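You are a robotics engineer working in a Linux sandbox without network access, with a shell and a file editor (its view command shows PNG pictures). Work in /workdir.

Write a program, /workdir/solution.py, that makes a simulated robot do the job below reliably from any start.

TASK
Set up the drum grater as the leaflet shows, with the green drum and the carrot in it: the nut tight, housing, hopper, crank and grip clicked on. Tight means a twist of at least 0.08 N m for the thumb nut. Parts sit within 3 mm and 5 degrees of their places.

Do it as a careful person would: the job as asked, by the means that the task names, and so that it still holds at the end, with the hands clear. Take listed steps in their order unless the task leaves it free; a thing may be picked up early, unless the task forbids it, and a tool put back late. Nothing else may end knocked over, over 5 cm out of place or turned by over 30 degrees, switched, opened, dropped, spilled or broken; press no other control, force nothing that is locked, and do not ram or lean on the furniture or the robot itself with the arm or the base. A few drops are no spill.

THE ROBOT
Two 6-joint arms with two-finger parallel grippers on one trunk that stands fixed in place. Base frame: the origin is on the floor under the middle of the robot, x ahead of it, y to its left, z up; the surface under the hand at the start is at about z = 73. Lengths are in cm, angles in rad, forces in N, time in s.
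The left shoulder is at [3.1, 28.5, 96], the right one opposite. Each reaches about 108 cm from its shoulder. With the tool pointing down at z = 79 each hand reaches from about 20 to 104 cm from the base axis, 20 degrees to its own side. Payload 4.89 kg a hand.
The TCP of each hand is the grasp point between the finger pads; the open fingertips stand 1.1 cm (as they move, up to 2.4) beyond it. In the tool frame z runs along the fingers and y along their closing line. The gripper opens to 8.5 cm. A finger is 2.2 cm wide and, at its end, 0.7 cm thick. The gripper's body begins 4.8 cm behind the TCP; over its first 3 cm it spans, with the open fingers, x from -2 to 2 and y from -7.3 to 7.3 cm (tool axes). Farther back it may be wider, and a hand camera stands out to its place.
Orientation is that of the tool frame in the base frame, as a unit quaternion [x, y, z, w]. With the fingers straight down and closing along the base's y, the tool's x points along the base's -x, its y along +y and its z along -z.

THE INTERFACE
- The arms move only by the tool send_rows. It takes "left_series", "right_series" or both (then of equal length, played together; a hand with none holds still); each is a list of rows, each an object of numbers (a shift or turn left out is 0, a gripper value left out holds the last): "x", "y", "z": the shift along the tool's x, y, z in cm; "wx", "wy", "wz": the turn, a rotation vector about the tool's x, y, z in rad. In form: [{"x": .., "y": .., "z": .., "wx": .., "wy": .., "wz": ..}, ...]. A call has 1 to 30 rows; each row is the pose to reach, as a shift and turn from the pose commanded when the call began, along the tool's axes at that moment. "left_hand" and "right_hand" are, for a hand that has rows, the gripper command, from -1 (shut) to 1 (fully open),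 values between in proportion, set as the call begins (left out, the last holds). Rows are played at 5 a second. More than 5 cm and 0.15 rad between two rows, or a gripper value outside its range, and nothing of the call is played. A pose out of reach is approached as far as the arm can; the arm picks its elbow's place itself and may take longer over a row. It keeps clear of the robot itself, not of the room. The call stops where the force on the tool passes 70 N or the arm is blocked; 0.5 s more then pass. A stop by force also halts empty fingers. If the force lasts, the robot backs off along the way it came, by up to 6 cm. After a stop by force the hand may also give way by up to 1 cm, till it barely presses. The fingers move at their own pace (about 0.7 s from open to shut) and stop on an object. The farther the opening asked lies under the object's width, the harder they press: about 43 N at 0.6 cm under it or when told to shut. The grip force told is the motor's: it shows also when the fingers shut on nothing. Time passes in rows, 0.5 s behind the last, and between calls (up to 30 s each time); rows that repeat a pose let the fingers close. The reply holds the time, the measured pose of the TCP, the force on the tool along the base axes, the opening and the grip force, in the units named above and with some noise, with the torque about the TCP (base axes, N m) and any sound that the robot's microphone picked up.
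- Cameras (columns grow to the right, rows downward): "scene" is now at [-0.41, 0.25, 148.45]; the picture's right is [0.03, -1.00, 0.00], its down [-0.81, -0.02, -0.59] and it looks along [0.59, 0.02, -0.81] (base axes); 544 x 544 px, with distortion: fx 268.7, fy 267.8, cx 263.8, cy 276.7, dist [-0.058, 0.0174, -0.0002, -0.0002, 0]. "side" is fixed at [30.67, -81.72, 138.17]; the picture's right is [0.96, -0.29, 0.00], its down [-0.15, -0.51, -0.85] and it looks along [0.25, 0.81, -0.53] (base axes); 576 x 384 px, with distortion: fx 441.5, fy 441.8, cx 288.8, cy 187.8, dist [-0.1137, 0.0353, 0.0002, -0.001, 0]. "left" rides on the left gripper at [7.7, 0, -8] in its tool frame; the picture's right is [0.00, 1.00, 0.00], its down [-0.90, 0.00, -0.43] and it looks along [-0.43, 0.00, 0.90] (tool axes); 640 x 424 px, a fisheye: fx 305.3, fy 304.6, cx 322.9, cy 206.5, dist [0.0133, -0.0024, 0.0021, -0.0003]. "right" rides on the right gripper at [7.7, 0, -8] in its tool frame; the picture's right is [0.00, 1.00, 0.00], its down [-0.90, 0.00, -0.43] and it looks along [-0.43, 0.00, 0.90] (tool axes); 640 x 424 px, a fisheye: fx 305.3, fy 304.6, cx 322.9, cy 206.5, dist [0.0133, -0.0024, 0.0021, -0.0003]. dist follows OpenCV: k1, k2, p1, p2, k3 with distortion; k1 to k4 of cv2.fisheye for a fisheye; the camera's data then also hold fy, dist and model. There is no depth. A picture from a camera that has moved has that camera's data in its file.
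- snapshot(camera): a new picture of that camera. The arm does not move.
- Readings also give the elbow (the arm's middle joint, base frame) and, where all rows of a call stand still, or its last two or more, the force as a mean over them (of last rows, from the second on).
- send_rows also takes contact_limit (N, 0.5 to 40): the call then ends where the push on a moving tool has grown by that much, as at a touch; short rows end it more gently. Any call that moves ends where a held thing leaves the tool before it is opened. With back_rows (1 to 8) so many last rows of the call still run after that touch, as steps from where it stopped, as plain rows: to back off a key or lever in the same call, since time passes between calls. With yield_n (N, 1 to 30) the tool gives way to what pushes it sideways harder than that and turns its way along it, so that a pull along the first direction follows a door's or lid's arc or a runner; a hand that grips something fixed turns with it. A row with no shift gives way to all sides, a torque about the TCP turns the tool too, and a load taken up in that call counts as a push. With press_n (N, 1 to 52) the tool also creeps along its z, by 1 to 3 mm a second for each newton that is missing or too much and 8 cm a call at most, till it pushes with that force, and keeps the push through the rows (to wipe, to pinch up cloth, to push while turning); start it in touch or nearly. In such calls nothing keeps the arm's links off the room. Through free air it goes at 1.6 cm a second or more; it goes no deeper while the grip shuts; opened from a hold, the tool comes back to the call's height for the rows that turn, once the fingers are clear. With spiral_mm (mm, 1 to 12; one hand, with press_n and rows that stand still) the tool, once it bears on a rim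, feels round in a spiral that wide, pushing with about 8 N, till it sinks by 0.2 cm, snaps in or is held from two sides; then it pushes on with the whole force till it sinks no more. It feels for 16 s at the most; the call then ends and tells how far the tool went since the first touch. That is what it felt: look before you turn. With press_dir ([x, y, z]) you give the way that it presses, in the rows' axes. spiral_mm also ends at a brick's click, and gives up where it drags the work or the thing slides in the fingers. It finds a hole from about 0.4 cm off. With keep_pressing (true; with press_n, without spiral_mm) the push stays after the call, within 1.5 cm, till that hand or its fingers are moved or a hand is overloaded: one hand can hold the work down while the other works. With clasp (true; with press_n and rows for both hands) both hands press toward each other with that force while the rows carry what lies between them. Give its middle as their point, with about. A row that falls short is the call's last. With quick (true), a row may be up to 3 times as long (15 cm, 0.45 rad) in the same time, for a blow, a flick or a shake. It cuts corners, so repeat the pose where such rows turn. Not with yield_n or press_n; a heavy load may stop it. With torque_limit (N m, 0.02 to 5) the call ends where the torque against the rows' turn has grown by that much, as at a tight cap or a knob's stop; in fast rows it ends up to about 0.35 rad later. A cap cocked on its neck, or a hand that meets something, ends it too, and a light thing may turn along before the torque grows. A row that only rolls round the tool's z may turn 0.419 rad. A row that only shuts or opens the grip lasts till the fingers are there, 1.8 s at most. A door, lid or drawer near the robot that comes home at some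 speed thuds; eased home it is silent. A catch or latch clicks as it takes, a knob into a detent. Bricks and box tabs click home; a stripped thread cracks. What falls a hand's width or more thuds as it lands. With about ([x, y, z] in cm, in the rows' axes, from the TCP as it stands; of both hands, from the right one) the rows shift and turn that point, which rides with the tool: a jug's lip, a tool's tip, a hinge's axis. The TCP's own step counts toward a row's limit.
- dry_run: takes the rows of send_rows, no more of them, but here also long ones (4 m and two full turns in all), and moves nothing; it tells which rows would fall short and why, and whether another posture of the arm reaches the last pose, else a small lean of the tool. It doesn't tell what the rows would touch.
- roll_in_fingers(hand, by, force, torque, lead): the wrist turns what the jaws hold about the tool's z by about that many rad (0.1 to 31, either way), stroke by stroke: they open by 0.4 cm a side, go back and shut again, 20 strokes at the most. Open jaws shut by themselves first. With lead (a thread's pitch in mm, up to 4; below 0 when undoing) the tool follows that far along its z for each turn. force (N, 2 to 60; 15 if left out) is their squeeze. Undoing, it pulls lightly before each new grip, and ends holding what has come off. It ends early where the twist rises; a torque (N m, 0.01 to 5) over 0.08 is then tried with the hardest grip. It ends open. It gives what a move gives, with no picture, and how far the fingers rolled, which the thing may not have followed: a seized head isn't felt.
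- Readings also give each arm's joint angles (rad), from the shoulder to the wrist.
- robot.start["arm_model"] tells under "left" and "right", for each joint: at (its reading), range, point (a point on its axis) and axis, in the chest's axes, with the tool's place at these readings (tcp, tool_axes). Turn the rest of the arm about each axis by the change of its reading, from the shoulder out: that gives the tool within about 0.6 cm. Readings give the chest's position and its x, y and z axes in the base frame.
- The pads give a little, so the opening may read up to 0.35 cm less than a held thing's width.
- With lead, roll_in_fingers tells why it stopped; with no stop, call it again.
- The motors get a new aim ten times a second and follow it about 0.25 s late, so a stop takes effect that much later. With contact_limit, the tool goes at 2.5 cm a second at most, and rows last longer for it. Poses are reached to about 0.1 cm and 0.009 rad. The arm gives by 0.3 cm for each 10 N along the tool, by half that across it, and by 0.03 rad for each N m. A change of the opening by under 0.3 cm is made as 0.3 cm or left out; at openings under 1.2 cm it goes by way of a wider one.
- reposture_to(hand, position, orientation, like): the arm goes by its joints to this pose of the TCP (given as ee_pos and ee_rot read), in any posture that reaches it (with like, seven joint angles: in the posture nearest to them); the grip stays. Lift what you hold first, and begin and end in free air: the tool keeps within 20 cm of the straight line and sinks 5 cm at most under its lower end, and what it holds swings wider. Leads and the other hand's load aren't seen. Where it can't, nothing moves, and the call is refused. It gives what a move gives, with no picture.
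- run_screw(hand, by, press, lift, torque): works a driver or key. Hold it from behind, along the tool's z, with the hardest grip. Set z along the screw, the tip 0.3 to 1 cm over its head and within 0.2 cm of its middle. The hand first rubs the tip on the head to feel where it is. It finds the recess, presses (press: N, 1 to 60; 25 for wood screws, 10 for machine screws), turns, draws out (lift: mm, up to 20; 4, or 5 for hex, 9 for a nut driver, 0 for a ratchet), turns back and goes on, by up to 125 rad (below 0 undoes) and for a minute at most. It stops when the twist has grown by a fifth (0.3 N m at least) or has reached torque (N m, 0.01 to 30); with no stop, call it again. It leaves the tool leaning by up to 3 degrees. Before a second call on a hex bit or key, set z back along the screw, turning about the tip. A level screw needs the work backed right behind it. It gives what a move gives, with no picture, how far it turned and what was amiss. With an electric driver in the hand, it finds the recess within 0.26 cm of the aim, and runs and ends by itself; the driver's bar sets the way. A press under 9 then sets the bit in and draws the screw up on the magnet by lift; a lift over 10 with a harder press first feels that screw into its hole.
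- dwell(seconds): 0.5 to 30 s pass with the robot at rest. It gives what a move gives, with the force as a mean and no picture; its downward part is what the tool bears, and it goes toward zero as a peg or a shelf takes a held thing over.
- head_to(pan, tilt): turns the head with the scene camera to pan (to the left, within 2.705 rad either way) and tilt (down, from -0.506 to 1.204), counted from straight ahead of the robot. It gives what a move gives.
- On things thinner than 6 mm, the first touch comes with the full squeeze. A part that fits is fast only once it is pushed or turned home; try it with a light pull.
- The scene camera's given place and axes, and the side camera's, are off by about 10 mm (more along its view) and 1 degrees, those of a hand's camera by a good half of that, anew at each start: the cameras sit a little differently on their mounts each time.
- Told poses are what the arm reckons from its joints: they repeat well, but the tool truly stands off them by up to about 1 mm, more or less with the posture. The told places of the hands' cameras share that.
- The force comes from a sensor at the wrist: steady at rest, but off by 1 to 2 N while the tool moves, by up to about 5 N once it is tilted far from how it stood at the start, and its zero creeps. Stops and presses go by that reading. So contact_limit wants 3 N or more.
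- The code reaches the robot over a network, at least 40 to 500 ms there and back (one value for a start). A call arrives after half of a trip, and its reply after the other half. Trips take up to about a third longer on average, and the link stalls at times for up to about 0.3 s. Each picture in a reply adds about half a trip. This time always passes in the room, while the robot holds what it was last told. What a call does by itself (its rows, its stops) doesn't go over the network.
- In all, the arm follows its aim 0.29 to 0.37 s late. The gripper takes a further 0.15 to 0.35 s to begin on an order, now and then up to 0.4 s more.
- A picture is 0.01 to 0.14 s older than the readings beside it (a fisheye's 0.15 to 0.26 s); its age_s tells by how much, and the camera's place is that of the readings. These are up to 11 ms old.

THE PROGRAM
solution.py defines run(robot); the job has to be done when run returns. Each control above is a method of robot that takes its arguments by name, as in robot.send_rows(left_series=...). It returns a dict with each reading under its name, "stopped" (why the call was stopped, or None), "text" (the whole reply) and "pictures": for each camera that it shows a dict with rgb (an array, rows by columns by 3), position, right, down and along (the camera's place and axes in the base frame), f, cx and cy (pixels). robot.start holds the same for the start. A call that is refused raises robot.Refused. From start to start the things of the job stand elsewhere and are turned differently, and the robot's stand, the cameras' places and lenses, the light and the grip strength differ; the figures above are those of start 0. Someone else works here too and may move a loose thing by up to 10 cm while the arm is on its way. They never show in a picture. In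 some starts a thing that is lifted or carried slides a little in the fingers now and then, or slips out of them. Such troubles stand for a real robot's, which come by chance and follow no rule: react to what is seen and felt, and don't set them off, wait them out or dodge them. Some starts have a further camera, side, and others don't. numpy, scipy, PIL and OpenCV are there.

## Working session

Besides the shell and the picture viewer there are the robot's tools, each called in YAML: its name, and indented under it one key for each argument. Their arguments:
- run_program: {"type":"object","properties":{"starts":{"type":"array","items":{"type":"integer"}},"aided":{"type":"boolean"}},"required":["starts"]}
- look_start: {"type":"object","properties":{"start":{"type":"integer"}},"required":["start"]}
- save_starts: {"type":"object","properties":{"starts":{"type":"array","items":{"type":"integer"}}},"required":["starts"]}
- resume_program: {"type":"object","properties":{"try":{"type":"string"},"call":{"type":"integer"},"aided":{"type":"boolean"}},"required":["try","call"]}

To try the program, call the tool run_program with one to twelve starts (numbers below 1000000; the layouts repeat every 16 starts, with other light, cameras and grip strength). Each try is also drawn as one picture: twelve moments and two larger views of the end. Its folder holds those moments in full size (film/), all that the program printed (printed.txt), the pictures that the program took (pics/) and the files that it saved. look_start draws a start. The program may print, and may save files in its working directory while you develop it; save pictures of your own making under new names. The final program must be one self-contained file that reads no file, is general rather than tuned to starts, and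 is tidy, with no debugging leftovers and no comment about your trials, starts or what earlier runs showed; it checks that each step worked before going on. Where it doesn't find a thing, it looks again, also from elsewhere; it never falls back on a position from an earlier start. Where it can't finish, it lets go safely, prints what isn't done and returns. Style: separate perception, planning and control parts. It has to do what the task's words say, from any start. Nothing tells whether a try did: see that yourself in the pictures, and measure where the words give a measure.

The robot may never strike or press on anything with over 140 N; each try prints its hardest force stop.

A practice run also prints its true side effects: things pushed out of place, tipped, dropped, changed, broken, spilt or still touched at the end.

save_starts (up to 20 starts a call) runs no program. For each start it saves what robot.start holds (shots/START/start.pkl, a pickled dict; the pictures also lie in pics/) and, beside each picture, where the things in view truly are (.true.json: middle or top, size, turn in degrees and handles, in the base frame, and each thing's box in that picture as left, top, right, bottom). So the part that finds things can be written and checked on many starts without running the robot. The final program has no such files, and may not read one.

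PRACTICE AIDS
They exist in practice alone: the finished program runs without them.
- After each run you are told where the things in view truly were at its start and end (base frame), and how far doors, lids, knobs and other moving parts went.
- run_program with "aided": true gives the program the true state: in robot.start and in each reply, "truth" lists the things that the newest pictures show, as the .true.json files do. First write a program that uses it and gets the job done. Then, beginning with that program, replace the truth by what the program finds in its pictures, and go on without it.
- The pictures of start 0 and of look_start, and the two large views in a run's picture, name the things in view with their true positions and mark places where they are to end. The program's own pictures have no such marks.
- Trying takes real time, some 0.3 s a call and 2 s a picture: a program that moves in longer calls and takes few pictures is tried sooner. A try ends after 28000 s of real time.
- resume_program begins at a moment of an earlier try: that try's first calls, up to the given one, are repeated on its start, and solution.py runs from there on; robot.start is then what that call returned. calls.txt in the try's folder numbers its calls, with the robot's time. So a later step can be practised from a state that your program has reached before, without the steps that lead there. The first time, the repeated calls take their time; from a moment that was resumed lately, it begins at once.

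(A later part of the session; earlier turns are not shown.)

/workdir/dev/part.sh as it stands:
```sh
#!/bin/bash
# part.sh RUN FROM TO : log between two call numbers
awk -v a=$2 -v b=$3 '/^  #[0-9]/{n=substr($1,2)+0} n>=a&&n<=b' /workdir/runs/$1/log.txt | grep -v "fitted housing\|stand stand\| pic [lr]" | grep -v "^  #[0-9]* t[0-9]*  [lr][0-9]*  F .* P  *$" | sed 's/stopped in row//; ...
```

```bash
cd /workdir; dev/part.sh 023_start10 168 222; dev/part.sh 023_start10 236 250;  dev/part.sh 023_start10 285 350; cat src/50_find.py
```

```text
 #168 t351 r2 right_hand=-1.0 F [1.6 2.7 3.3] M [-0.38 0.33 -0.17] gap 1.950 P [22.66 -4.53 3.47] LF [ 0.1 1. -0.7] [-0.14 0.06 0.02] 
 #169 t353 r9 cl=7 F [1.1 2.8 2.3] M [-0.35 0.25 -0.19] gap 1.950 P [22.69 -4.54 7.47] LF [-0.1 0.6 -0.6] [-0.11 0.04 0.02] 
 held crank im52 q 0.82 moved [-0. 0. 0.02] [ 0. -0.2 0. ] at [23.1 -4.54 4.75]
 picked crank right tilt 30 w 1.960 open 4.160
 #171 t355 l4 press_n=9.6 F [-8.9 0. 0.7] M [-0.16 0.25 -0.09] gap 5.650 P [-5.82 -0.07 12.94] LF [-8.9 0. 0.7] [-0.16 0.25 -0.09] {'heard': 'pop'}
 fit_slid 1 views unslid 0.47 slid 0.61 by [ 0.22 0.01 -0.21] [3. 2. 1.] gap 1.950
 held crank im53 q 0.61 moved [ 0.35 0.02 -0.09] [ 0.6 -1.3 -2.5] at [12.42 0. 11.95]
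 fitted drum im54 q 0.00 moved [0. 0. 0.] [0. 0. 0.] at [-5.54 -0.02 12.06]
 fit_slid 1 views unslid 0.49 slid 0.60 by [ 0.2 0.01 -0.16] [-1. 2. -0.] gap 1.950
 held crank im55 q 0.60 moved [-0.01 -0.04 -0. ] [-0.8 -0.8 3.8] at [ 9.23 -0.05 12.02]
 fitted drum im56 q 0.17 moved [0. 0. 0.] [0. 0. 0.] at [-5.52 -0.01 12.07]
 #178 t366 r2 cl=5 F [-3.1 -2.3 -4.9] M [ 0.13 0.48 -0.36] gap 1.950 P [ 9.77 -0.02 12.52] LF [-7.9 0.2 1.5] [-0.16 0.19 -0.07] 
 #179 t370 r22 cl=5 F [-2.4 -2.3 -5.1] M [ 0.14 0.5 -0.33] gap 1.950 P [ 8.07 -0.05 12.46] LF [-0.8 0.8 -0.3] [-0.09 0.04 -0.03] 18 (right): TOUCH 
 advanced crank short 0.480
 #180 t372 r4 press_n=3.1 F [ 3.8 -2.4 -6.1] M [ 0.13 0.26 -0.2 ] gap 1.950 P [ 7.79 -0.06 12.49] LF [-6.9 0.6 0. ] [-0.07 0.14 -0.17] {'heard': 'snap'}
 slid in crank True short 0.201
 CLICK crank True snap grip force 34.500 35.300
 #181 t373 r2 right_hand=-0.16 F [-2.8 -2.1 -4.6] M [ 0.11 0.48 -0.34] gap 3.570 P [ 7.63 -0.05 12.53] LF [-3.9 0.5 -0.5] [-0.06 0.02 -0.01] 
 fitted drum im57 q 0.11 moved [0. 0. 0.] [0. 0. 0.] at [-5.6 -0.02 12.11]
 seated crank im58 q 0.69 moved [ 0.04 -0.01 -0.03] [-1.2 -0.2 -0.2] at [ 5.12 0.05 12.02]
 SEATED crank True [0.12 0.1 0.43]
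 #187 t385 l2 left_hand=0.76 F [-0.1 0.2 0.6] M [-0.03 0. -0.02] gap 7.560 P [-5.82 -0.03 12.92] 
 #191 t392 l4 left_hand=-0.31 F [ 0.5 0.7 -0.1] M [-0.1 0.09 -0.01] gap 2.920 P [ 0.17 -0.07 28.07] 
 #194 t396 l8 cl=5 F [ 0.8 1. -0.1] M [-0.14 0.11 0.01] gap 2.920 P [ 0.04 0.02 23.19] 
 #196 t400 l18 cl=3.5 F [0.4 1.1 1.1] M [-0.16 0.08 0.02] gap 2.920 P [ 0.06 0.05 22.88] 9 (left): TOUCH 
 #197 t402 l4 press_n=18.3 F [-0.7 1.4 17.2] M [-0.16 0.17 0.04] gap 3.000 P [ 0.06 0.09 22.84] 
 #198 t404 l4 press_n=22.8 F [ 0.3 6.8 19.9] M [ 0.37 0.16 -0.02] gap 3.130 P [ 0.06 0.35 22.7 ] 
 #199 t405 l4 press_n=27.3 F [ 0.6 -1. 2.7] M [-0.02 0.1 0.02] gap 2.600 P [ 0.04 0.33 22.82] 1 (left): the held thing left the tool 
 #200 t407 l4 press_n=31.8 F [0.3 5.6 1.9] M [-0.08 0.11 0.03] gap 2.830 P [-0. 0.53 21.07] 
 #201 t408 l4 press_n=36.3 F [-0.6 9.5 29.6] M [-0.94 0.2 0.01] gap 2.830 P [ 0.05 0.73 20.16] 
 #202 t410 l4 press_n=1.8 F [1. 5.9 3.4] M [-0.2 0.09 0.04] gap 2.830 P [ 0.05 0.48 20.23] 
 CLICK housing False grip force 0.100 0.000
 #203 t412 l5 F [0.6 0.4 0.2] M [-0.04 0.09 -0. ] gap 2.920 P {'heard': 'pop'}
 PRESSED HOME housing False
 seated housing im60 q 0.74 moved [-0.01 0. 0.05] [-0.3 0.1 0.2] at [-0.41 0.01 12.26]
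== nut after call 208 real 822 cpu 54
 #209 t427 r9 right_hand=-0.31 F [0.4 0.2 0.1] M [0. 0.06 0.01] gap 2.960 P [ 0.05 -0.01 28.23] 
 #212 t431 r8 cl=5 F [0.5 0.2 0.6] M [0. 0.06 0.02] gap 2.960 P [-0.02 0.04 23.24] 
 #214 t435 r18 cl=3.5 F [0.6 0.5 1.8] M [-0.03 0.06 0.02] gap 2.960 P [-0.03 0.05 22.95] 10 (right): TOUCH 
 #215 t437 r4 press_n=18.6 F [ 0. -1.1 14.3] M [-0.11 0. 0.01] gap 3.890 P [-0. 0.1 22.7] 
 #216 t438 r4 press_n=23.1 F [ 2. -0.3 21.4] M [-0.17 -0.03 0.02] gap 2.920 P [ 0.02 0.1 22.74] {'heard': 'snap'}
 #217 t440 r4 press_n=2.1 F [0.3 0.3 2.9] M [-0.1 0. 0. ] gap 2.790 P [ 0.02 0.09 22.85] 
 CLICK housing True snap grip force 0.100 0.100
 PRESSED HOME housing True
 examine nut im62 q 0.80 moved [-0.09 0.02 -0.08] [ 0.2 -0.1 -0. ] at [ 4.82 -18.38 -0.15]
 #236 t477 l10 cl=8 F [-0.1 1.1 0.5] M [-0.15 -0.02 0.01] gap 7.390 P [-5.79 -0.05 12.74] 
 #237 t480 l10 yield_n=2 left_hand=-1.0 F [-0.2 1.6 0.3] M [-0.2 -0.01 0.02] gap 5.650 P [-5.79 -0.05 12.75] 
 #238 t482 l4 press_n=4.4 F [-5.8 0.1 0.8] M [-0.14 -0.07 0.01] gap 5.650 P [-5.7 -0.03 12.78] LF [-5.8 0.1 0.8] [-0.14 -0.07 0.01] 
 held nut im67 q 0.69 moved [ 0.03 0.02 -0.05] [-0. -0. 0.] at [12.28 0.1 12.08]
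 fitted drum im68 q 0.24 moved [ 0. 0.01 -0.01] [ 0.3 0.1 -0.1] at [-5.44 0. 12.13]
 held nut im69 q 0.66 moved [-0. -0. -0.] [0. 0. 0.] at [ 9.31 0. 12.12]
 fitted drum im70 q 0.00 moved [0. 0. 0.] [0. 0. 0.] at [-5.41 0.01 12.13]
 #245 t494 r8 cl=5 F [-3.3 -1.9 -7.2] M [-0.13 1.01 -0.39] gap 2.750 P [ 9.8 0.01 12.13] LF [-0.4 1. 0.4] [-0.15 0.02 0. ] 8 (right): TOUCH 
 advanced nut short 0.608
 #247 t502 r29 press_n=1.0 F [ 0.9 -1.6 -6.2] M [-0.11 0.97 -0.33] gap 2.750 P [ 9.5 -0.09 12.21] LF [-5. 0.7 0.5] [-0.13 0.14 0.01] 
 #248 t503 r4 press_n=1.0 F [ 0.9 -2.2 -6.1] M [-0.12 0.98 -0.37] gap 2.750 P [ 9.5 -0.09 12.21] LF [-4.4 0.7 0.3] [-0.12 0.23 0.02] 
 #249 t506 r10 cl=4 F [-4.5 -1.8 -6.6] M [-0.13 1.03 -0.38] gap 2.750 P [ 9.73 -0.12 12.18] LF [ 0.1 0.8 -0. ] [-0.12 0.02 0.01] 10 (right): TOUCH 
 #250 t507 r4 press_n=1.0 F [ 2.2 -1.7 -7. ] M [-0.14 1. -0.35] gap 2.750 P [ 9.49 -0.1 12.18] LF [-6.1 0.8 0.5] [-0.17 0.01 -0.03] 
 #296 t621 r1 right_hand=0.04 F [-4.4 -1.9 -6.4] M [-0.14 1.04 -0.37] gap 4.410 P [ 8.63 -0.05 12.26] LF [-0.2 0.2 0.2] [-0.02 0.01 0.02] 
 SCREWED True snap short -0.562
 #298 t623 r2 right_hand=0.04 F [-4.2 -1.8 -6.3] M [-0.14 1.03 -0.37] gap 4.410 P [ 8.63 -0.06 12.26] LF [-0.3 0.2 -0.1] [-0.02 -0.01 0.02] 
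 fitted drum im71 q 0.00 moved [0. 0. 0.] [0. 0. 0.] at [-5.62 -0.01 12.07]
 seated nut im72 q 0.78 moved [ 0.48 -0.02 -0.27] [-0. -0.5 -1.4] at [ 6.3 0. 12. ]
 SEATED nut True [0.12 0.09 1.45]
== grip after call 303 real 1296 cpu 58
 examine grip im74 q 0.87 moved [ 0.08 0.01 -0.19] [-0.1 -0.1 -0.2] at [36.13 -5.36 0.95]
 #308 t646 r6 right_hand=0.02 F [1.3 2.5 2. ] M [-0.29 0.21 -0.18] gap 4.410 P [30.99 -3.95 7.41] LF [0.1 0.2 0.2] [-0. 0.05 0.01] 
 confirm grip im76 q 0.79 moved [ 0.01 -0.02 0.02] [0.3 0.7 0.2] at [36.14 -5.37 0.95]
 #311 t650 r10 cl=8 F [0.8 2.5 2.5] M [-0.31 0.2 -0.17] gap 4.410 P [33.38 -4.52 2.81] LF [0.1 0.3 0.1] [0.02 0.04 0.02] 
 #312 t652 r2 right_hand=-1.0 F [0.8 2.7 2.1] M [-0.33 0.17 -0.16] gap 2.290 P [33.39 -4.49 2.83] LF [-0.1 0.2 0.3] [0.04 0.03 0.03] 
 #313 t655 r9 cl=7 F [0.9 2.5 1.8] M [-0.29 0.16 -0.16] gap 2.290 P [33.39 -4.5 6.82] LF [0. 0.4 0.2] [0.01 0.03 0.02] 
 held grip im77 q 0.87 moved [ 0.03 -0.03 -0.01] [ 0. 0. -0.] at [36.18 -5.41 4.94]
 picked grip right tilt 60 w 2.140 open 4.340
 #315 t656 l4 press_n=9.8 F [-9.6 -1.4 3. ] M [-0.1 0.11 -0.11] gap 5.650 P [-5.58 -0.01 12.83] LF [-9.6 -1.4 3. ] [-0.1 0.11 -0.11] {'heard': 'pop'}
 held grip im78 q 0.81 moved [-0.09 0.02 -0.01] [ 0. 0. -0.1] at [12.73 -0.03 5.68]
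 fitted drum im79 q 0.00 moved [0. 0. 0.] [0. 0. 0.] at [-5.57 0. 12.12]
 fitted crank im79 q 0.48 moved [ 0.06 -0.04 -0. ] [-0.7 -0.2 -0. ] at [ 5.07 -0.01 12.13]
 held grip im80 q 0.82 moved [-0. 0.01 -0. ] [ 0. -0. -0.] at [ 9.87 -0.13 5.81]
 fitted drum im81 q 0.00 moved [0. 0. 0.] [0. 0. 0.] at [-5.51 0.01 12.17]
 fitted crank im81 q 0.48 moved [-0. -0.03 -0.01] [-0.4 0.1 0.1] at [ 5.14 -0.01 12.18]
 #322 t668 r2 cl=5 F [-1.1 -0.9 -2.4] M [ 0.11 0.09 -0.08] gap 2.290 P [11.1 -0.24 7.5 ] LF [-8.8 -1.1 3. ] [-0.03 0.1 -0.09] 
 #323 t670 r22 cl=5 F [-1.3 -0.9 -2.5] M [ 0.12 0.07 -0.08] gap 2.290 P [10.85 -0.22 7.5 ] LF [-0.8 -0.1 0.4] [ 0.05 -0.01 -0.01] 6 (right): TOUCH 
 advanced grip short 1.849
 #324 t672 r4 press_n=4.99 F [ 3.1 -0.5 -4.9] M [ 0.17 -0.09 -0.11] gap 2.290 P [10.48 -0.18 7.5 ] LF [-4.4 -0.5 1.7] [-0.04 0.06 -0.06] 
 #325 t675 r14 press_n=4.99 F [ 5.1 -0.1 -4.8] M [ 0.15 -0. -0.1 ] gap 2.290 P [ 9.21 -0.19 7.42] LF [-5.4 -0.3 2. ] [-0.11 0.04 -0.11] 
 slid in grip True short 0.219
 #326 t677 r2 right_hand=-0.12 F [-1.4 -0.9 -2.3] M [ 0.11 0.04 -0.08] gap 3.800 P [ 9.1 -0.2 7.48] LF [-0.7 0.5 0.2] [-0.1 0.03 -0.03] 
 #328 t680 l2 left_hand=0.76 F [ 0.2 0.9 -0. ] M [-0.1 0.02 0. ] gap 7.560 P [-5.57 -0.01 12.81] 
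 #331 t694 l28 left_hand=0.48 F [ 6.5 1.3 -0.5] M [-0.04 0.49 0.77] gap 6.360 P [ 7.28 -5.58 9.04] 
 fitted drum im82 q 0.00 moved [0. 0. 0.] [0. 0. 0.] at [-5.54 -0.05 12.21]
 fitted crank im82 q 0.65 moved [ 0.06 -0.01 -0.03] [ 0.2 -0.2 -0. ] at [ 5.12 -0.14 12.2 ]
 #334 t698 l10 cl=8 F [ 6.4 0.8 -1.1] M [0.08 0.48 0.76] gap 6.360 P [ 7.28 -1.36 6.46] 
 #335 t705 l10 yield_n=2 left_hand=-1.0 F [ 6.5 1. -0.9] M [0.05 0.49 0.82] gap 4.370 P [ 7.21 -1.4 6.48] {'heard': 'snap'}
 #337 t708 l2 left_hand=0.48 F [ 6.8 1.1 -1.1] M [0.04 0.5 0.8 ] gap 6.320 P [ 7.21 -1.4 6.47] 
 SQUEEZED True snap
 fitted drum im83 q 0.00 moved [0. 0. 0.] [0. 0. 0.] at [-5.52 -0.02 12.12]
 fitted crank im83 q 0.69 moved [-0. 0.04 -0.01] [0.5 0. 0. ] at [ 5.14 -0.04 12.1 ]
 seated grip im84 q 0.82 moved [ 0. 0.05 -0.2 ] [-0. 0.7 0.4] at [ 5.91 -0.16 5.6 ]
 SEATED grip True [0. 0.11 0.78]
 #345 t728 r9 right_hand=-0.31 F [ 0.5 0.9 -0.3] M [-0.11 0.06 0.01] gap 3.000 P [ 0.2 -0.02 28.21] 
 #348 t732 r8 cl=5 F [0.2 1.4 0.1] M [-0.18 0.02 0.02] gap 3.000 P [ 0.22 0.07 23.21] 
 #350 t736 r18 cl=3.5 F [0.3 1.1 0.8] M [-0.13 0.03 0.01] gap 3.000 P [ 0.23 0.09 22.83] 11 (right): TOUCH 


LOOSE_PARTS = ('housing', 'bowl', 'drum', 'spare drum', 'hopper', 'pusher', 'carrot', 'crank', 'nut', 'grip', 'bush')
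SURE, LIKELY = 0.55, 0.4   # qualities of a fit
UPRIGHT = stiffness(3.0, (0.002, 0.002, 1.0))


def ends_swapped(name, T):
    """The poses that a part may as well be said to have: either end of the carrot can be its top."""
    if name != 'carrot':
        return [T]
    return [P for P in (T, T @ turn(X * np.pi, SHAPES[name].centre)) if P[2, 2] > -0.5]


def plausible(world, name, T):
    """Whether a loose part could lie so: in its seat, or on the ground or its rack and not inside another thing."""
    if name in SEATS and SEATS[name].begun(world, T):
        return True
    shape = SHAPES[name]
    points = carry(T, shape.skin)
    heights = points[:, 2] - world.ground(points) - PLATE_TOP * (world.off_plate(points) < -0.3)
    if not -0.5 < np.percentile(heights, 1) < 0.6 + RESTING_ON.get(name, 0):
        return False
    centre = carry(T, shape.centre)
    if 'leaflet' in world.poses:
        x, y, z = carry(inverse(world.poses['leaflet']), centre)
        if abs(x) < 21 and y > 0.58 * z - 1.2:
            return False
    for other_shape, where in world.things([name, 'pot', 'leaflet'] + world.racks()):
        local = carry(inverse(where), np.vstack([centre, (points[::7] + centre) / 2]))
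        if np.linalg.norm(local[0] - other_shape.centre) < other_shape.radius + shape.radius:
            if np.mean(cKDTree(other_shape.skin).query(local)[0] < 0.45) > 0.25:
                return False
    return True


def work_spots(world, near=None, reach=0.0):
    """The middles of the tiles that cover the board and the table round it, or of those within reach of some points."""
    grid = itertools.product(np.arange(-51, 47, 6.0), np.arange(-24, 29, 6.0), (0,))
    spots = carry(world.board, np.array(list(grid), float))[:, :2]
    if near is None:
        return spots
    return spots[np.linalg.norm(spots[:, None] - np.array(near)[:, :2], axis=2).min(axis=1) < reach]


def locate(world, name, views, spots, tile=6.0, guesses=(), refuted=()):
    """The best (quality, pose) of a loose part around some spots, other than at poses that have proved false."""
    shape = SHAPES[name]
    blockers = world.blockers(name)

    def levels(spot):
        return world.levels(spot, tile / 2 + 0.7 * shape.radius)

    def ranked(poses):
        results = [(fit, ends_swapped(name, T)[0]) for fit, T in settle(name, poses, views, blockers)]
        return [(fit, T) for fit, T in results
                if plausible(world, name, T) and not any(alike(name, T, false, 2.0, 4.0) for false in refuted)]

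    rough = candidates(name, views, spots, tile, levels, count=10)
    found = ranked([*guesses, *rough])
    if not found or found[0][0] < SURE + 0.07:
        places = [carry(T, shape.centre)[:2] for T in [T for _, T in found[:2]] + rough[:4]]
        places = [p for i, p in enumerate(places) if all(np.linalg.norm(p - q) > 2 for q in places[:i])]
        found += ranked(candidates(name, views, places, 5.0, levels, anyhow=True, count=10))
    return max(found, key=lambda r: r[0], default=(0.0, None))


def locate_stand(views, level):
    """The best (quality, pose) of the stand, in views from cameras whose mounts are not yet known."""
    shape, results = SHAPES['stand'], []
    spots = list(itertools.product(range(36, 100, 12), range(-48, 49, 12)))
    for T in candidates('stand', views, spots, 12, lambda spot: [level], count=8):
        T = refine(shape, T, views, ROUGH, UPRIGHT, calibrate=True)
        results.append((quality(shape, T, views), T))
        for view in views:
            view.mount.error = np.eye(4)
    return max(results, key=lambda r: r[0], default=(0.0, None))


def relocate_stand(world, shape, views, blockers):
    """The best (quality, pose) of the stand after it has been shifted by up to a hand's width."""
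    guesses = candidates('stand', views, work_spots(world, [carry(world.stand, SHAPES['stand'].centre)], 14), 6.0,
                         lambda spot: [world.level])
    guesses += [world.stand @ shift(x, y, 0) for x, y in ((0, 0), (-2, 0), (2, 0), (0, -2), (0, 2))]
    fits = [refine(shape, T, views, ROUGH, stiffness((3, 3, 0.08), (0.002, 0.002, 1.0)), blockers)
            for T in guesses if apart(T, world.stand)[1] < 45 * DEG]
    return max(((quality(shape, T, views, blockers), T) for T in fits), key=lambda r: r[0])


def locate_leaflet(world, views):
    shape = SHAPES['leaflet']
    guesses = [world.board @ shift(x, y, -BOARD_THICK) @ turn(Z * a * DEG)
               for x in (-29, -24, -19) for y in (17, 20, 23, 26) for a in (-4, 4)]
    views = [v for v in views if v.shows(v.project(guesses[10][:3, 3] + np.outer(np.arange(-20, 21, 5), world.board[:3, 0]))).sum() > 4]
    fits = [refine(shape, T, views[:5], (12, 9, 6, 4, 3, 2, 1.5, 1), stiffness((9, 9, 0.1), (0.005, 0.005, 1))) for T in guesses]
    return max(((quality(shape, T, views), T) for T in fits), key=lambda r: r[0])


def measure_lying(world, name, T, views):
    """The exact pose of a loose part. One that is seen to stand about upright is taken to stand level."""
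    shape = SHAPES[name]
    blockers = in_the_way(world.blockers(name), views, carry(T, shape.centre), shape.radius)
    T = refine(shape, T, views, FINE, LOOSE, blockers)
    up = T[:3, 2] * np.sign(T[2, 2])
    if angle_between(up, Z) < 4 * DEG:
        T = refine(shape, turn(swing(up, Z), carry(T, shape.centre)) @ T, views, FINE[2:], UPRIGHT, blockers)
    return T


def slid_poses(name, lies, gap):
    """The poses in the tool frame to which a part can slide and turn between the pads while they stay this far apart."""
    skin = carry(lies, SHAPES[name].skin)
    skin = skin[np.abs(skin[:, 1]) < gap / 2 + 1.4]
    skin = skin[::1 + len(skin) // 700]
    steps, tip = np.arange(-3, 3.1, 0.3), fingertip(gap)
    shifts = np.array(list(itertools.product(steps, (0,), steps)))
    poses = []
    for angle in np.arange(-48, 49, 6) * DEG:
        turned = turn(Y * angle, Z * 1.5)
        x, y, z = (carry(turned, skin) + shifts[:, None]).transpose(2, 0, 1)
        pinched = (np.abs(x) < 1.1) & (z < tip) & (z > tip - 3.8)
        width = y.max(axis=1, where=pinched, initial=-9) - y.min(axis=1, where=pinched, initial=9)
        in_palm = ((np.abs(x) < 1.5) & (np.abs(y) < 2.3) & (z < -4.9)).any(axis=1)
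        poses += [shift(s) @ turned @ lies for s in shifts[(np.abs(width - gap) < 0.45) & ~in_palm]]
    return np.reshape(poses, (-1, 4, 4))


def slid_candidates(name, tool, lies, gap, views, count=8):
    """The likeliest poses of a part that has slid in the fingers."""
    shape, kept = SHAPES[name], []
    poses = tool @ slid_poses(name, lies, gap)
    if len(poses):
        scores = search(shape, views, poses[:, :3, :3], poses[:, :3, :3] @ shape.centre + poses[:, :3, 3], np.zeros((1, 3)), 0.3)
        for T in poses[np.argsort(-scores[:, 0])[:40 * count]]:
            if len(kept) < count and not any(alike(name, T, K, 0.55, 13 * DEG) for K in kept):
                kept.append(T)
    return kept


def rack_under(world, name):
    """The pose of the rack that a drum or the crank lies on."""
    T = world.poses[name]
    return pose(axes(Z, T[:3, 0] if name == 'crank' else np.cross(T[:3, 2], Z)), [*T[:2, 3], world.level])
```

```bash
cd /workdir; grep -n "" runs/023_start9/log.txt | sed -n '/== carrot/,$p' | sed 's/  */ /g' | cut -c1-100 | head -70; cat dev/sv.py dev/lib.py; cat src/24_fit.py
```

```text
575:== carrot after call 390 real 1567 cpu 69
576: #391 t830 r12 F [-1. -0.3 0.7] M [ 0.05 -0.12 0.03] gap 7.440 P 
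577: #392 t835 l20 F [-0.3 -0.3 0.3] M [ 0.05 -0.05 -0. ] gap 6.320 P 
578: #393 pic left
579: #394 t839 l14 F [-0.2 -0.4 0.2] M [ 0.07 -0.03 -0.02] gap 6.320 P 
580: #395 pic left
581:carrot: the carrot was moved
582: #396 t842 l8 F [ 0.1 -0.4 -0.2] M [ 0.07 0. -0.02] gap 6.320 P 
583: #397 pic left
584: #398 t844 l8 F [-1.4 -0.9 0.5] M [ 0.14 -0.2 -0.07] gap 6.320 P 
585: #399 pic left
586: #400 t846 l4 F [-0.8 -1.1 0.4] M [ 0.18 -0.13 -0.09] gap 6.320 P 
587: #401 pic left
588: HUNTED carrot [-21.201 15.203 -1.104] [ 0.062 -0.069 0.996]
589: #402 t852 l5 F [ 0.2 -0.7 0.3] M [0.11 0.05 0.02] gap 6.320 P 
590: #403 pic left
591: #404 t856 l14 F [-0.7 -0.4 0.2] M [ 0.07 -0.09 -0.03] gap 6.320 P 
592: #405 pic left
593:carrot: the carrot was moved
594: #406 t861 l21 F [-0.3 0.1 0.3] M [ 0.01 -0.03 -0.02] gap 6.320 P 
595: #407 t866 r15 F [-0.1 -0.4 0.6] M [ 0.03 -0.03 0.03] gap 7.440 P 
596: #408 pic right
597: #409 t870 r13 F [-0.4 -0.5 0.6] M [ 0.08 -0.09 0.03] gap 7.440 P 
598: #410 pic right
599: stand stand im100 q 0.62 moved [-0.04 0.04 -0.01] [-0. 0. 0.] at [ 0.1 0.01 -0.06]
600: #411 t873 r12 F [ 0. -0.9 0.9] M [0.12 0. 0.02] gap 7.440 P 
601: #412 t877 l17 F [-0.6 -0.6 0. ] M [ 0.09 -0.09 -0. ] gap 6.320 P 
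602: #413 t878 l2 F [-0.1 -0.3 -0.5] M [ 0.05 -0.01 -0.04] gap 6.320 P 
603: #414 pic left
604: #415 t881 l8 F [-1.3 -1.1 0.3] M [ 0.17 -0.19 -0.09] gap 6.320 P 
605: #416 pic left
606: #417 t883 l4 F [-1.1 -1. 0.3] M [ 0.16 -0.18 -0.08] gap 6.320 P 
607: #418 pic left
608: #419 t887 l11 F [-0.1 0.1 -0.2] M [ 0.01 -0.01 -0.01] gap 6.320 P 
609: #420 pic left
610: #421 t889 l8 F [-0.3 -0.4 -0.8] M [ 0.04 -0.05 -0. ] gap 6.320 P 
611: #422 pic left
612: #423 t893 l16 F [-0.4 -0.2 0.3] M [ 0.04 -0.04 -0. ] gap 6.320 P 
613: #424 t898 r17 F [-1.2 -0.2 1.7] M [ 0.05 -0.11 0.01] gap 7.440 P 
614: #425 pic right
615: #426 t901 r7 F [ 0.2 -0.5 1.3] M [0.01 0.07 0.03] gap 7.440 P 
616: #427 pic right
617: #428 t905 r14 F [-1. -0.7 1.7] M [ 0.13 -0.08 0.05] gap 7.440 P 
618: #429 pic right
619: #430 t908 r12 F [ 0.2 -1.2 2. ] M [0.2 0.09 0.03] gap 7.440 P 
620: #431 pic right
621: #432 t911 r9 F [-0.8 -1.1 1. ] M [ 0.19 -0.06 0.05] gap 7.440 P 
622: #433 pic right
623: #434 t913 r8 F [ 0. -1.2 1.2] M [0.21 0.04 0.01] gap 7.390 P 
624: #435 pic right
625: #436 t918 r13 F [-0.5 -0.4 1. ] M [ 0.04 -0.06 0.03] gap 7.440 P 
626: #437 t920 l7 F [-0.6 -0.2 -0.2] M [ 0.03 -0.08 0.01] gap 6.320 P 
627: #438 pic left
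628: #439 t924 l12 F [-0.5 -0.8 -0.3] M [ 0.12 -0.06 -0.01] gap 6.320 P 
629: #440 pic left
630: #441 t927 l12 F [-0.5 -0.1 0.1] M [ 0.04 -0.08 -0.02] gap 6.320 P 
631: #442 pic left
632: #443 t930 l12 F [-0.6 -1.3 0.4] M [ 0.22 -0.11 -0.07] gap 6.320 P 
633: #444 pic left
634: #445 t935 l19 F [-0.3 -0. -0.2] M [ 0.04 -0.04 -0.01] gap 6.320 P 
635: #446 t936 l2 F [ 0.3 -0.1 0.4] M [ 0.04 0.05 -0.01] gap 6.320 P 
636: #447 t939 r12 F [ 0. -0.3 1. ] M [ 0.08 0.02 -0. ] gap 7.440 P 
637: #448 pic right
638: #449 t944 r17 F [-0.5 -1.3 0.4] M [ 0.22 -0.11 -0. ] gap 7.440 P 
639: #450 pic right
640: #451 t948 r16 F [-0.6 -0.8 1. ] M [ 0.14 -0.05 0.05] gap 7.440 P 
641: #452 pic right
642: #453 t951 r12 F [-0.1 -1.3 1.5] M [0.22 0.01 0.02] gap 7.440 P 
643: #454 pic right
644: #455 t955 r12 F [-0.1 -0.4 0.8] M [ 0.1 -0.02 0.02] gap 7.440 P 
exec(open('/workdir/dev/lib.py').read())
def truth(s):
    T={}
    for f in glob.glob(f'/workdir/shots/{s%16}/pics/*.true.json'):
        for t in json.load(open(f))['things']: T[t['name']]=t
    return T
NAMES={'bowl':'catch bowl','drum':'green grating drum','spare drum':'yellow grating drum','bush':'white bush','carrot':'carrot piece','pusher':'wooden pusher','housing':'grater housing','crank':'grater crank','nut':'thumb nut','grip':'black crank grip','hopper':'grater hopper','stand':'grater stand','leaflet':'grater leaflet','pot':'stock pot'}
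def load(s):
    f=glob.glob(f'/workdir/runs/00[56]_start{s}/survey.pkl')[0]
    D=pickle.load(open(f,'rb'))
    mounts={h:Mount() for h in HANDS}
    views=[View(p,mounts[h],round(g,1)) for h,p,g in D['raw']]
    for v,(h,_,_) in zip(views,D['raw']): v.hand=h
    return D,mounts,views
def loadcal(s):
    D,mounts,views=load(s)
    T,err=pickle.load(open(f'/workdir/dev/cal{s}.pkl','rb'))
    for h in mounts: mounts[h].error=err[h]
    for v in views: v.balance(board_points(T))
    w=World(D['start']); w.board=w.poses['stand']=T; w.level=T[2,3]
    for h in HANDS: w.joints[h]=np.array(D['start'][h+'_joint angles'])[[0,1,3,4,5,6]]; w.gaps[h]=8.5
    return w,mounts,views
def loadrun(run,ck='end'):
    R=pickle.load(open(f'/workdir/runs/{run}/raw.pkl','rb')); D=pickle.load(open(f'/workdir/runs/{run}/ck_{ck}.pkl','rb'))
    w=World.__new__(World); w.__dict__.update(D['world']); arms={}
    for h,d in w.arms.items(): arms[h]=Arm.__new__(Arm); arms[h].__dict__.update(d)
    for a in arms.values(): a.high[4]=2.5
    w.__dict__.setdefault('balked',[]); w.arms=arms; mounts={h:Mount() for h in HANDS}
    for h in HANDS: mounts[h].error=R['mounts'][h]
    V={}
    for n,h,p,g in R['raw']:
        V[n]=View(p,mounts[h],round(g,1)); V[n].balance(board_points(w.stand))
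    return w,V
def rel(A,B):
    D=inverse(A)@B; return D[:3,3], (rotation_vector(D)/DEG).round(1)
import glob,pickle,sys,json,time,os
for _f in sorted(glob.glob('/workdir/src/[0-9]*.py')):
    if _f.split('/')[-1][:2]<=os.environ.get('UPTO','99'): exec(compile(open(_f).read(),_f,'exec'))
from PIL import Image
np.set_printoptions(precision=3,suppress=True,linewidth=200)
def overlay(view,items,sz=380,pad=12,centre=None,half=None):
    tr=[Trace(s,T,view,3) for s,T in items]
    px=np.concatenate([t.pixels for t in tr])
    if centre is None:
        if len(px)==0: return np.zeros((sz,sz,3),np.uint8)
        centre=(px.min(0)+px.max(0))/2; half=(px.max(0)-px.min(0)).max()/2+pad
    k=sz/(2*half)
    M=np.array([[k,0,sz/2-k*centre[0]],[0,k,sz/2-k*centre[1]]])
    im=cv2.warpAffine(view.rgb,M,(sz,sz),flags=cv2.INTER_CUBIC)
    for t in tr:
        g,f=t.match(1.0)
        for p,q in zip(t.pixels@M[:,:2].T+M[:,2],f):
            cv2.circle(im,(int(p[0]*16),int(p[1]*16)),18,(0,255,0) if q>.25 else (0,90,255),-1,cv2.LINE_AA,4)
    return im[::-1,::-1].copy()
def sheet(ims,path,cols=5):
    h,w=ims[0].shape[:2]; rows=-(-len(ims)//cols)
    W=np.zeros((rows*h,cols*w,3),np.uint8)
    for i,m in enumerate(ims): W[i//cols*h:i//cols*h+h,i%cols*w:i%cols*w+w]=m
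    Image.fromarray(W).save(path)


def stiffness(shifts, turns, R=np.eye(3)):
    """The weight of a pose that is known within these spreads along and about the axes of R."""
    W = np.zeros((6, 6))
    W[:3, :3] = R @ np.diag(np.ones(3) / np.square(shifts)) @ R.T
    W[3:, 3:] = R @ np.diag(np.ones(3) / np.square(turns)) @ R.T
    return W


LOOSE = stiffness(3.0, 1.0)
ROUGH = (10, 8, 6, 5, 4, 3, 3, 2, 2, 1.5, 1.5, 1, 1, 1)   # by how many pixels edges may be off, step by step
COARSE, FINE = (5, 4, 3, 2.5, 2, 1.5, 1.2, 1, 1), (2.5, 2, 1.5, 1.2, 1, 1)


def offset(T, goal, point):
    """The shift of a point of the part, and the turn, that take pose T to the goal."""
    return np.concatenate([carry(goal, point) - carry(T, point), rotation_vector(goal @ inverse(T))])


def refine(shape, T, views, blurs=COARSE, prior=LOOSE, blockers=(), expected=None, calibrate=False, pivot=None):
    """Moves a pose until the shape's edges lie on the edges in the views.

    The prior draws it to the expected pose. With calibrate, the cameras' mounts are fitted too."""
    expected = T if expected is None else expected
    pivot = shape.centre if pivot is None else pivot
    mounts = list({id(v.mount): v.mount for v in views}.values()) if calibrate else []
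    size = 6 + 6 * len(mounts)
    for blur in blurs:
        centre = carry(T, pivot)
        H, g = np.zeros((size, size)), np.zeros(size)
        H[:6, :6], g[:6] = prior + stiffness(1.0, 0.3), prior @ offset(T, expected, pivot)
        for i, mount in enumerate(mounts):
            at = slice(6 + 6 * i, 12 + 6 * i)
            H[at, at] = stiffness((0.35, 0.35, 1.0), 0.008)
            g[at] = H[at, at] @ offset(mount.error, np.eye(4), np.zeros(3))
        for view in views:
            trace = Trace(shape, T, view, int(2.5 * blur + 1), blockers)
            gaps, fit = trace.match(blur)
            slopes = trace.slopes @ view.camera[:3, :3].T
            J = np.zeros((len(gaps), size))
            J[:, :6] = np.hstack([slopes, np.cross(trace.points - centre, slopes)])
            if calibrate:
                first = 6 + 6 * mounts.index(view.mount)
                J[:, first:first + 6] = -np.hstack([trace.slopes, np.cross(trace.local, trace.slopes)])
            weights = trace.weights * fit / (2.5 * blur) ** 2
            H += J.T @ (J * weights[:, None])
            g += J.T @ (weights * gaps)
        step = np.linalg.solve(H, g)
        T = shift(step[:3]) @ turn(step[3:6], centre) @ T
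        for i, mount in enumerate(mounts):
            mount.error = mount.error @ shift(step[6 + 6 * i:9 + 6 * i]) @ turn(step[9 + 6 * i:12 + 6 * i])
    return T


def quality(shape, T, views, blockers=()):
    """How well the views bear a pose out, from 0 to about 0.8; a true one gets 0.45 or more."""
    total, count = 0.0, 0.0
    for view in views:
        trace = Trace(shape, T, view, 3, blockers)
        if trace.share < 0.12:
            continue
        edges = np.average(trace.match(1.0)[1], weights=trace.weights + 1e-9)
        eye = view.camera[:3, 3]
        faces = shape.seen_faces(carry(inverse(T), eye))
        points = carry(T, shape.face_points[faces])
        keep = view.shows(view.project(points))
        for blocker, where in blockers:
            keep[keep] = ~blocker.hides(carry(inverse(where), eye), carry(inverse(where), points[keep]))
        columns, rows = np.round(view.project(points[keep])).astype(int).T
        colours = shape.face_colours[faces[keep]]
        agree = view.colour_maps()[colours, rows, columns][colours != ANY]
        colour = (agree.sum() + 2) / (len(agree) + 2)
        total += trace.share * edges * min(1.0, colour / 0.8)
        count += trace.share
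    return total / max(count, min(0.3 * len(views), 0.8), 1e-9)


def best_views(views, point, count):
    """The nearest views that show a point."""
    seen = [v for v in views if v.shows(v.project(point + 1.5 * np.array([X, -X, Y, -Y, 0 * X]))).sum() >= 3]
    return sorted(seen, key=lambda v: np.linalg.norm(v.camera[:3, 3] - point))[:count]


def search(shape, views, rotations, middles, offsets, step):
    """Scores for the shape in each rotation, with its middle at that one of middles plus each offset."""
    scores = np.zeros((len(rotations), len(offsets)), np.float32)
    middle = middles.mean(axis=0)
    for view in views:
        eye = view.camera[:3, 3]
        towards = np.einsum('kji,kj->ki', rotations, eye - middles)
        sketches = [shape.sketch(d) for d in (towards @ DIRECTIONS.T).argmax(axis=1)]
        edges, faces = (np.array(column) for column in zip(*sketches))

        def seen_at(points):
            return view.project((points - shape.centre) @ rotations.transpose(0, 2, 1) + middles[:, None])

        height, width = view.usable.shape
        moves = np.round(view.project(middle + offsets) - view.project(middle)).astype(np.int32)

        def gather(maps, layers, pixels):
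            pixels = np.round(np.clip(pixels, 0, [width - 1, height - 1])).astype(np.int32)
            starts = (layers.astype(np.int32) * height + pixels[..., 1]) * width + pixels[..., 0]
            total = np.zeros(scores.shape, np.float32)
            for column in starts.T:
                total += maps.take(column[:, None] + (moves[:, 1] * width + moves[:, 0]), mode='clip')
            return total / starts.shape[1]

        pixels = seen_at(shape.edge_points[edges])
        ways = seen_at(shape.edge_points[edges] + 0.01 * shape.edge_ways[edges]) - pixels
        bins = np.round(np.arctan2(ways[..., 1], ways[..., 0]) / (np.pi / 8)).astype(int) % 8
        spread = 0.5 * step * view.focal[0] / np.linalg.norm(eye - middle)
        maps = view.edge_maps(min((1, 2, 4, 7), key=lambda s: abs(s - spread)))
        colour = gather(view.colour_maps(), shape.face_colours[faces], seen_at(shape.face_points[faces]))
        scores += gather(maps, bins, pixels) / 255 * np.minimum(1, 0.1 + colour)
    return scores / len(views)


def grid_step(shape):
    return float(np.clip(0.13 * shape.radius, 0.35, 1.5))


def attitudes(name, anyhow=False):
    """The rotations in which a part may lie: at rest with any heading, or propped up anyhow."""
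    shape = SHAPES[name]
    fine = min(1.3 * grid_step(shape) / shape.radius, 20 * DEG)
    ups = RESTS[name]
    if anyhow:
        ups = sphere(int(4 * np.pi / (1.3 * fine) ** 2))
        if shape.folds == ROUND:
            ups = [np.array([np.sin(a), 0, np.cos(a)]) for a in np.linspace(0, np.pi, int(np.pi / fine) + 1)]
        elif shape.folds > 1:
            ups = ups[np.abs(np.arctan2(ups[:, 1], ups[:, 0])) <= np.pi / shape.folds]
    rotations = []
    for up in ups:
        sweep = 2 * np.pi / (shape.folds if abs(up[2]) > 0.999 else 1)
        level = turn(swing(up, Z) if up[2] > -0.999 else X * np.pi)[:3, :3]
        rotations += [turn(Z * a)[:3, :3] @ level for a in np.arange(0, sweep, fine * (1.3 if anyhow else 1))]
    return np.array(rotations)


def alike(name, A, B, distance, angle):
    """Whether two poses put a part in the same place, apart from turns that leave it looking the same."""
    shape = SHAPES[name]
    if np.linalg.norm(carry(A, shape.centre) - carry(B, shape.centre)) > distance:
        return False
    return apart(A, nearest_twin(name, B, A))[1] < angle


def roll_to(T, like):
    """The turn about its own z axis that brings a pose nearest to another."""
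    R = T[:3, :3].T @ like[:3, :3]
    return float(np.arctan2(R[1, 0] - R[0, 1], R[0, 0] + R[1, 1]))


def nearest_twin(name, T, like):
    """Of the poses that look like T, the one that is turned least from another pose."""
    folds, angle = SHAPES[name].folds, roll_to(T, like)
    return T @ turn(Z * (angle if folds == ROUND else np.round(angle * folds / (2 * np.pi)) * 2 * np.pi / folds))


def candidates(name, views, spots, tile, levels, anyhow=False, count=6):
    """The likeliest poses of a part on square tiles around the spots; levels gives the ground at a spot."""
    shape, rotations = SHAPES[name], attitudes(name, anyhow)
    step = grid_step(shape)
    line = np.arange(-tile / 2, tile / 2, step) + step / 2
    offsets = np.array([(x, y, 0) for x in line for y in line])
    rise = -((shape.corners - shape.centre) @ rotations[:, 2].T).min(axis=0)
    colour = shape.face_colours.min()
    found = []
    for spot in spots:
        heights = levels(spot)
        near = best_views(views, np.array([*spot, heights[0] + np.median(rise)]), 3)
        if not near or not worth_searching(near[0], colour, np.array([*spot, heights[0] + 1]), tile + shape.radius):
            continue
        for height in heights + ([heights[0] + RESTING_ON[name]] if name in RESTING_ON else []):
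            middles = np.column_stack([np.tile(spot, (len(rise), 1)), height + rise])
            scores = search(shape, near, rotations, middles, offsets, step)
            for k in np.argsort(-scores.max(axis=1))[:4]:
                middle = middles[k] + offsets[scores[k].argmax()]
                found.append((scores[k].max(), height, pose(rotations[k], middle - rotations[k] @ shape.centre)))
    kept = []
    for _, height, T in sorted(found, key=lambda f: -f[0])[:30 * count]:
        if len(kept) < count and not any(h == height and alike(name, T, K, 1.0 + step, 28 * DEG) for h, K in kept):
            kept.append((height, T))
    return [T for _, T in kept]


def worth_searching(view, colour, point, size):
    """Whether anything of this colour shows around a point."""
    column, row = view.project(point)
    reach = 0.7 * size * view.focal[0] / np.linalg.norm(view.camera[:3, 3] - point)
    patch = view.colour_maps()[colour, max(0, int(row - reach)):max(0, int(row + reach)) + 1,
                               max(0, int(column - reach)):max(0, int(column + reach)) + 1]
    return patch.sum() > 12


def settle(name, guesses, views, blockers=(), prior=LOOSE):
    """Refines each guess; gives (quality, pose), the best first."""
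    shape, results = SHAPES[name], []
    for T in guesses:
        near = best_views(views, carry(T, shape.centre), 4)
        around = in_the_way(blockers, near, carry(T, shape.centre), shape.radius)
        T = refine(shape, T, near, COARSE, prior, around)
        results.append((quality(shape, T, near, around), T))
    return sorted(results, key=lambda r: -r[0])


def in_the_way(blockers, views, point, radius):
    """The blockers that come near a line of sight to a point."""
    def near(shape, T, eye):
        centre = carry(T, shape.centre)
        share = np.clip((centre - eye) @ (point - eye) / np.sum((point - eye) ** 2), 0, 1)
        return np.linalg.norm(eye + share * (point - eye) - centre) < shape.radius + radius

    return [(shape, T) for shape, T in blockers if any(near(shape, T, v.camera[:3, 3]) for v in views)]


def board_points(board):
    grid = np.array(list(itertools.product(np.linspace(-0.95, 0.95, 30), np.linspace(-0.9, 0.9, 14), (0,))))
    return carry(board, grid * [*BOARD_HALF, 0] + [*BOARD_MIDDLE, 0])
```

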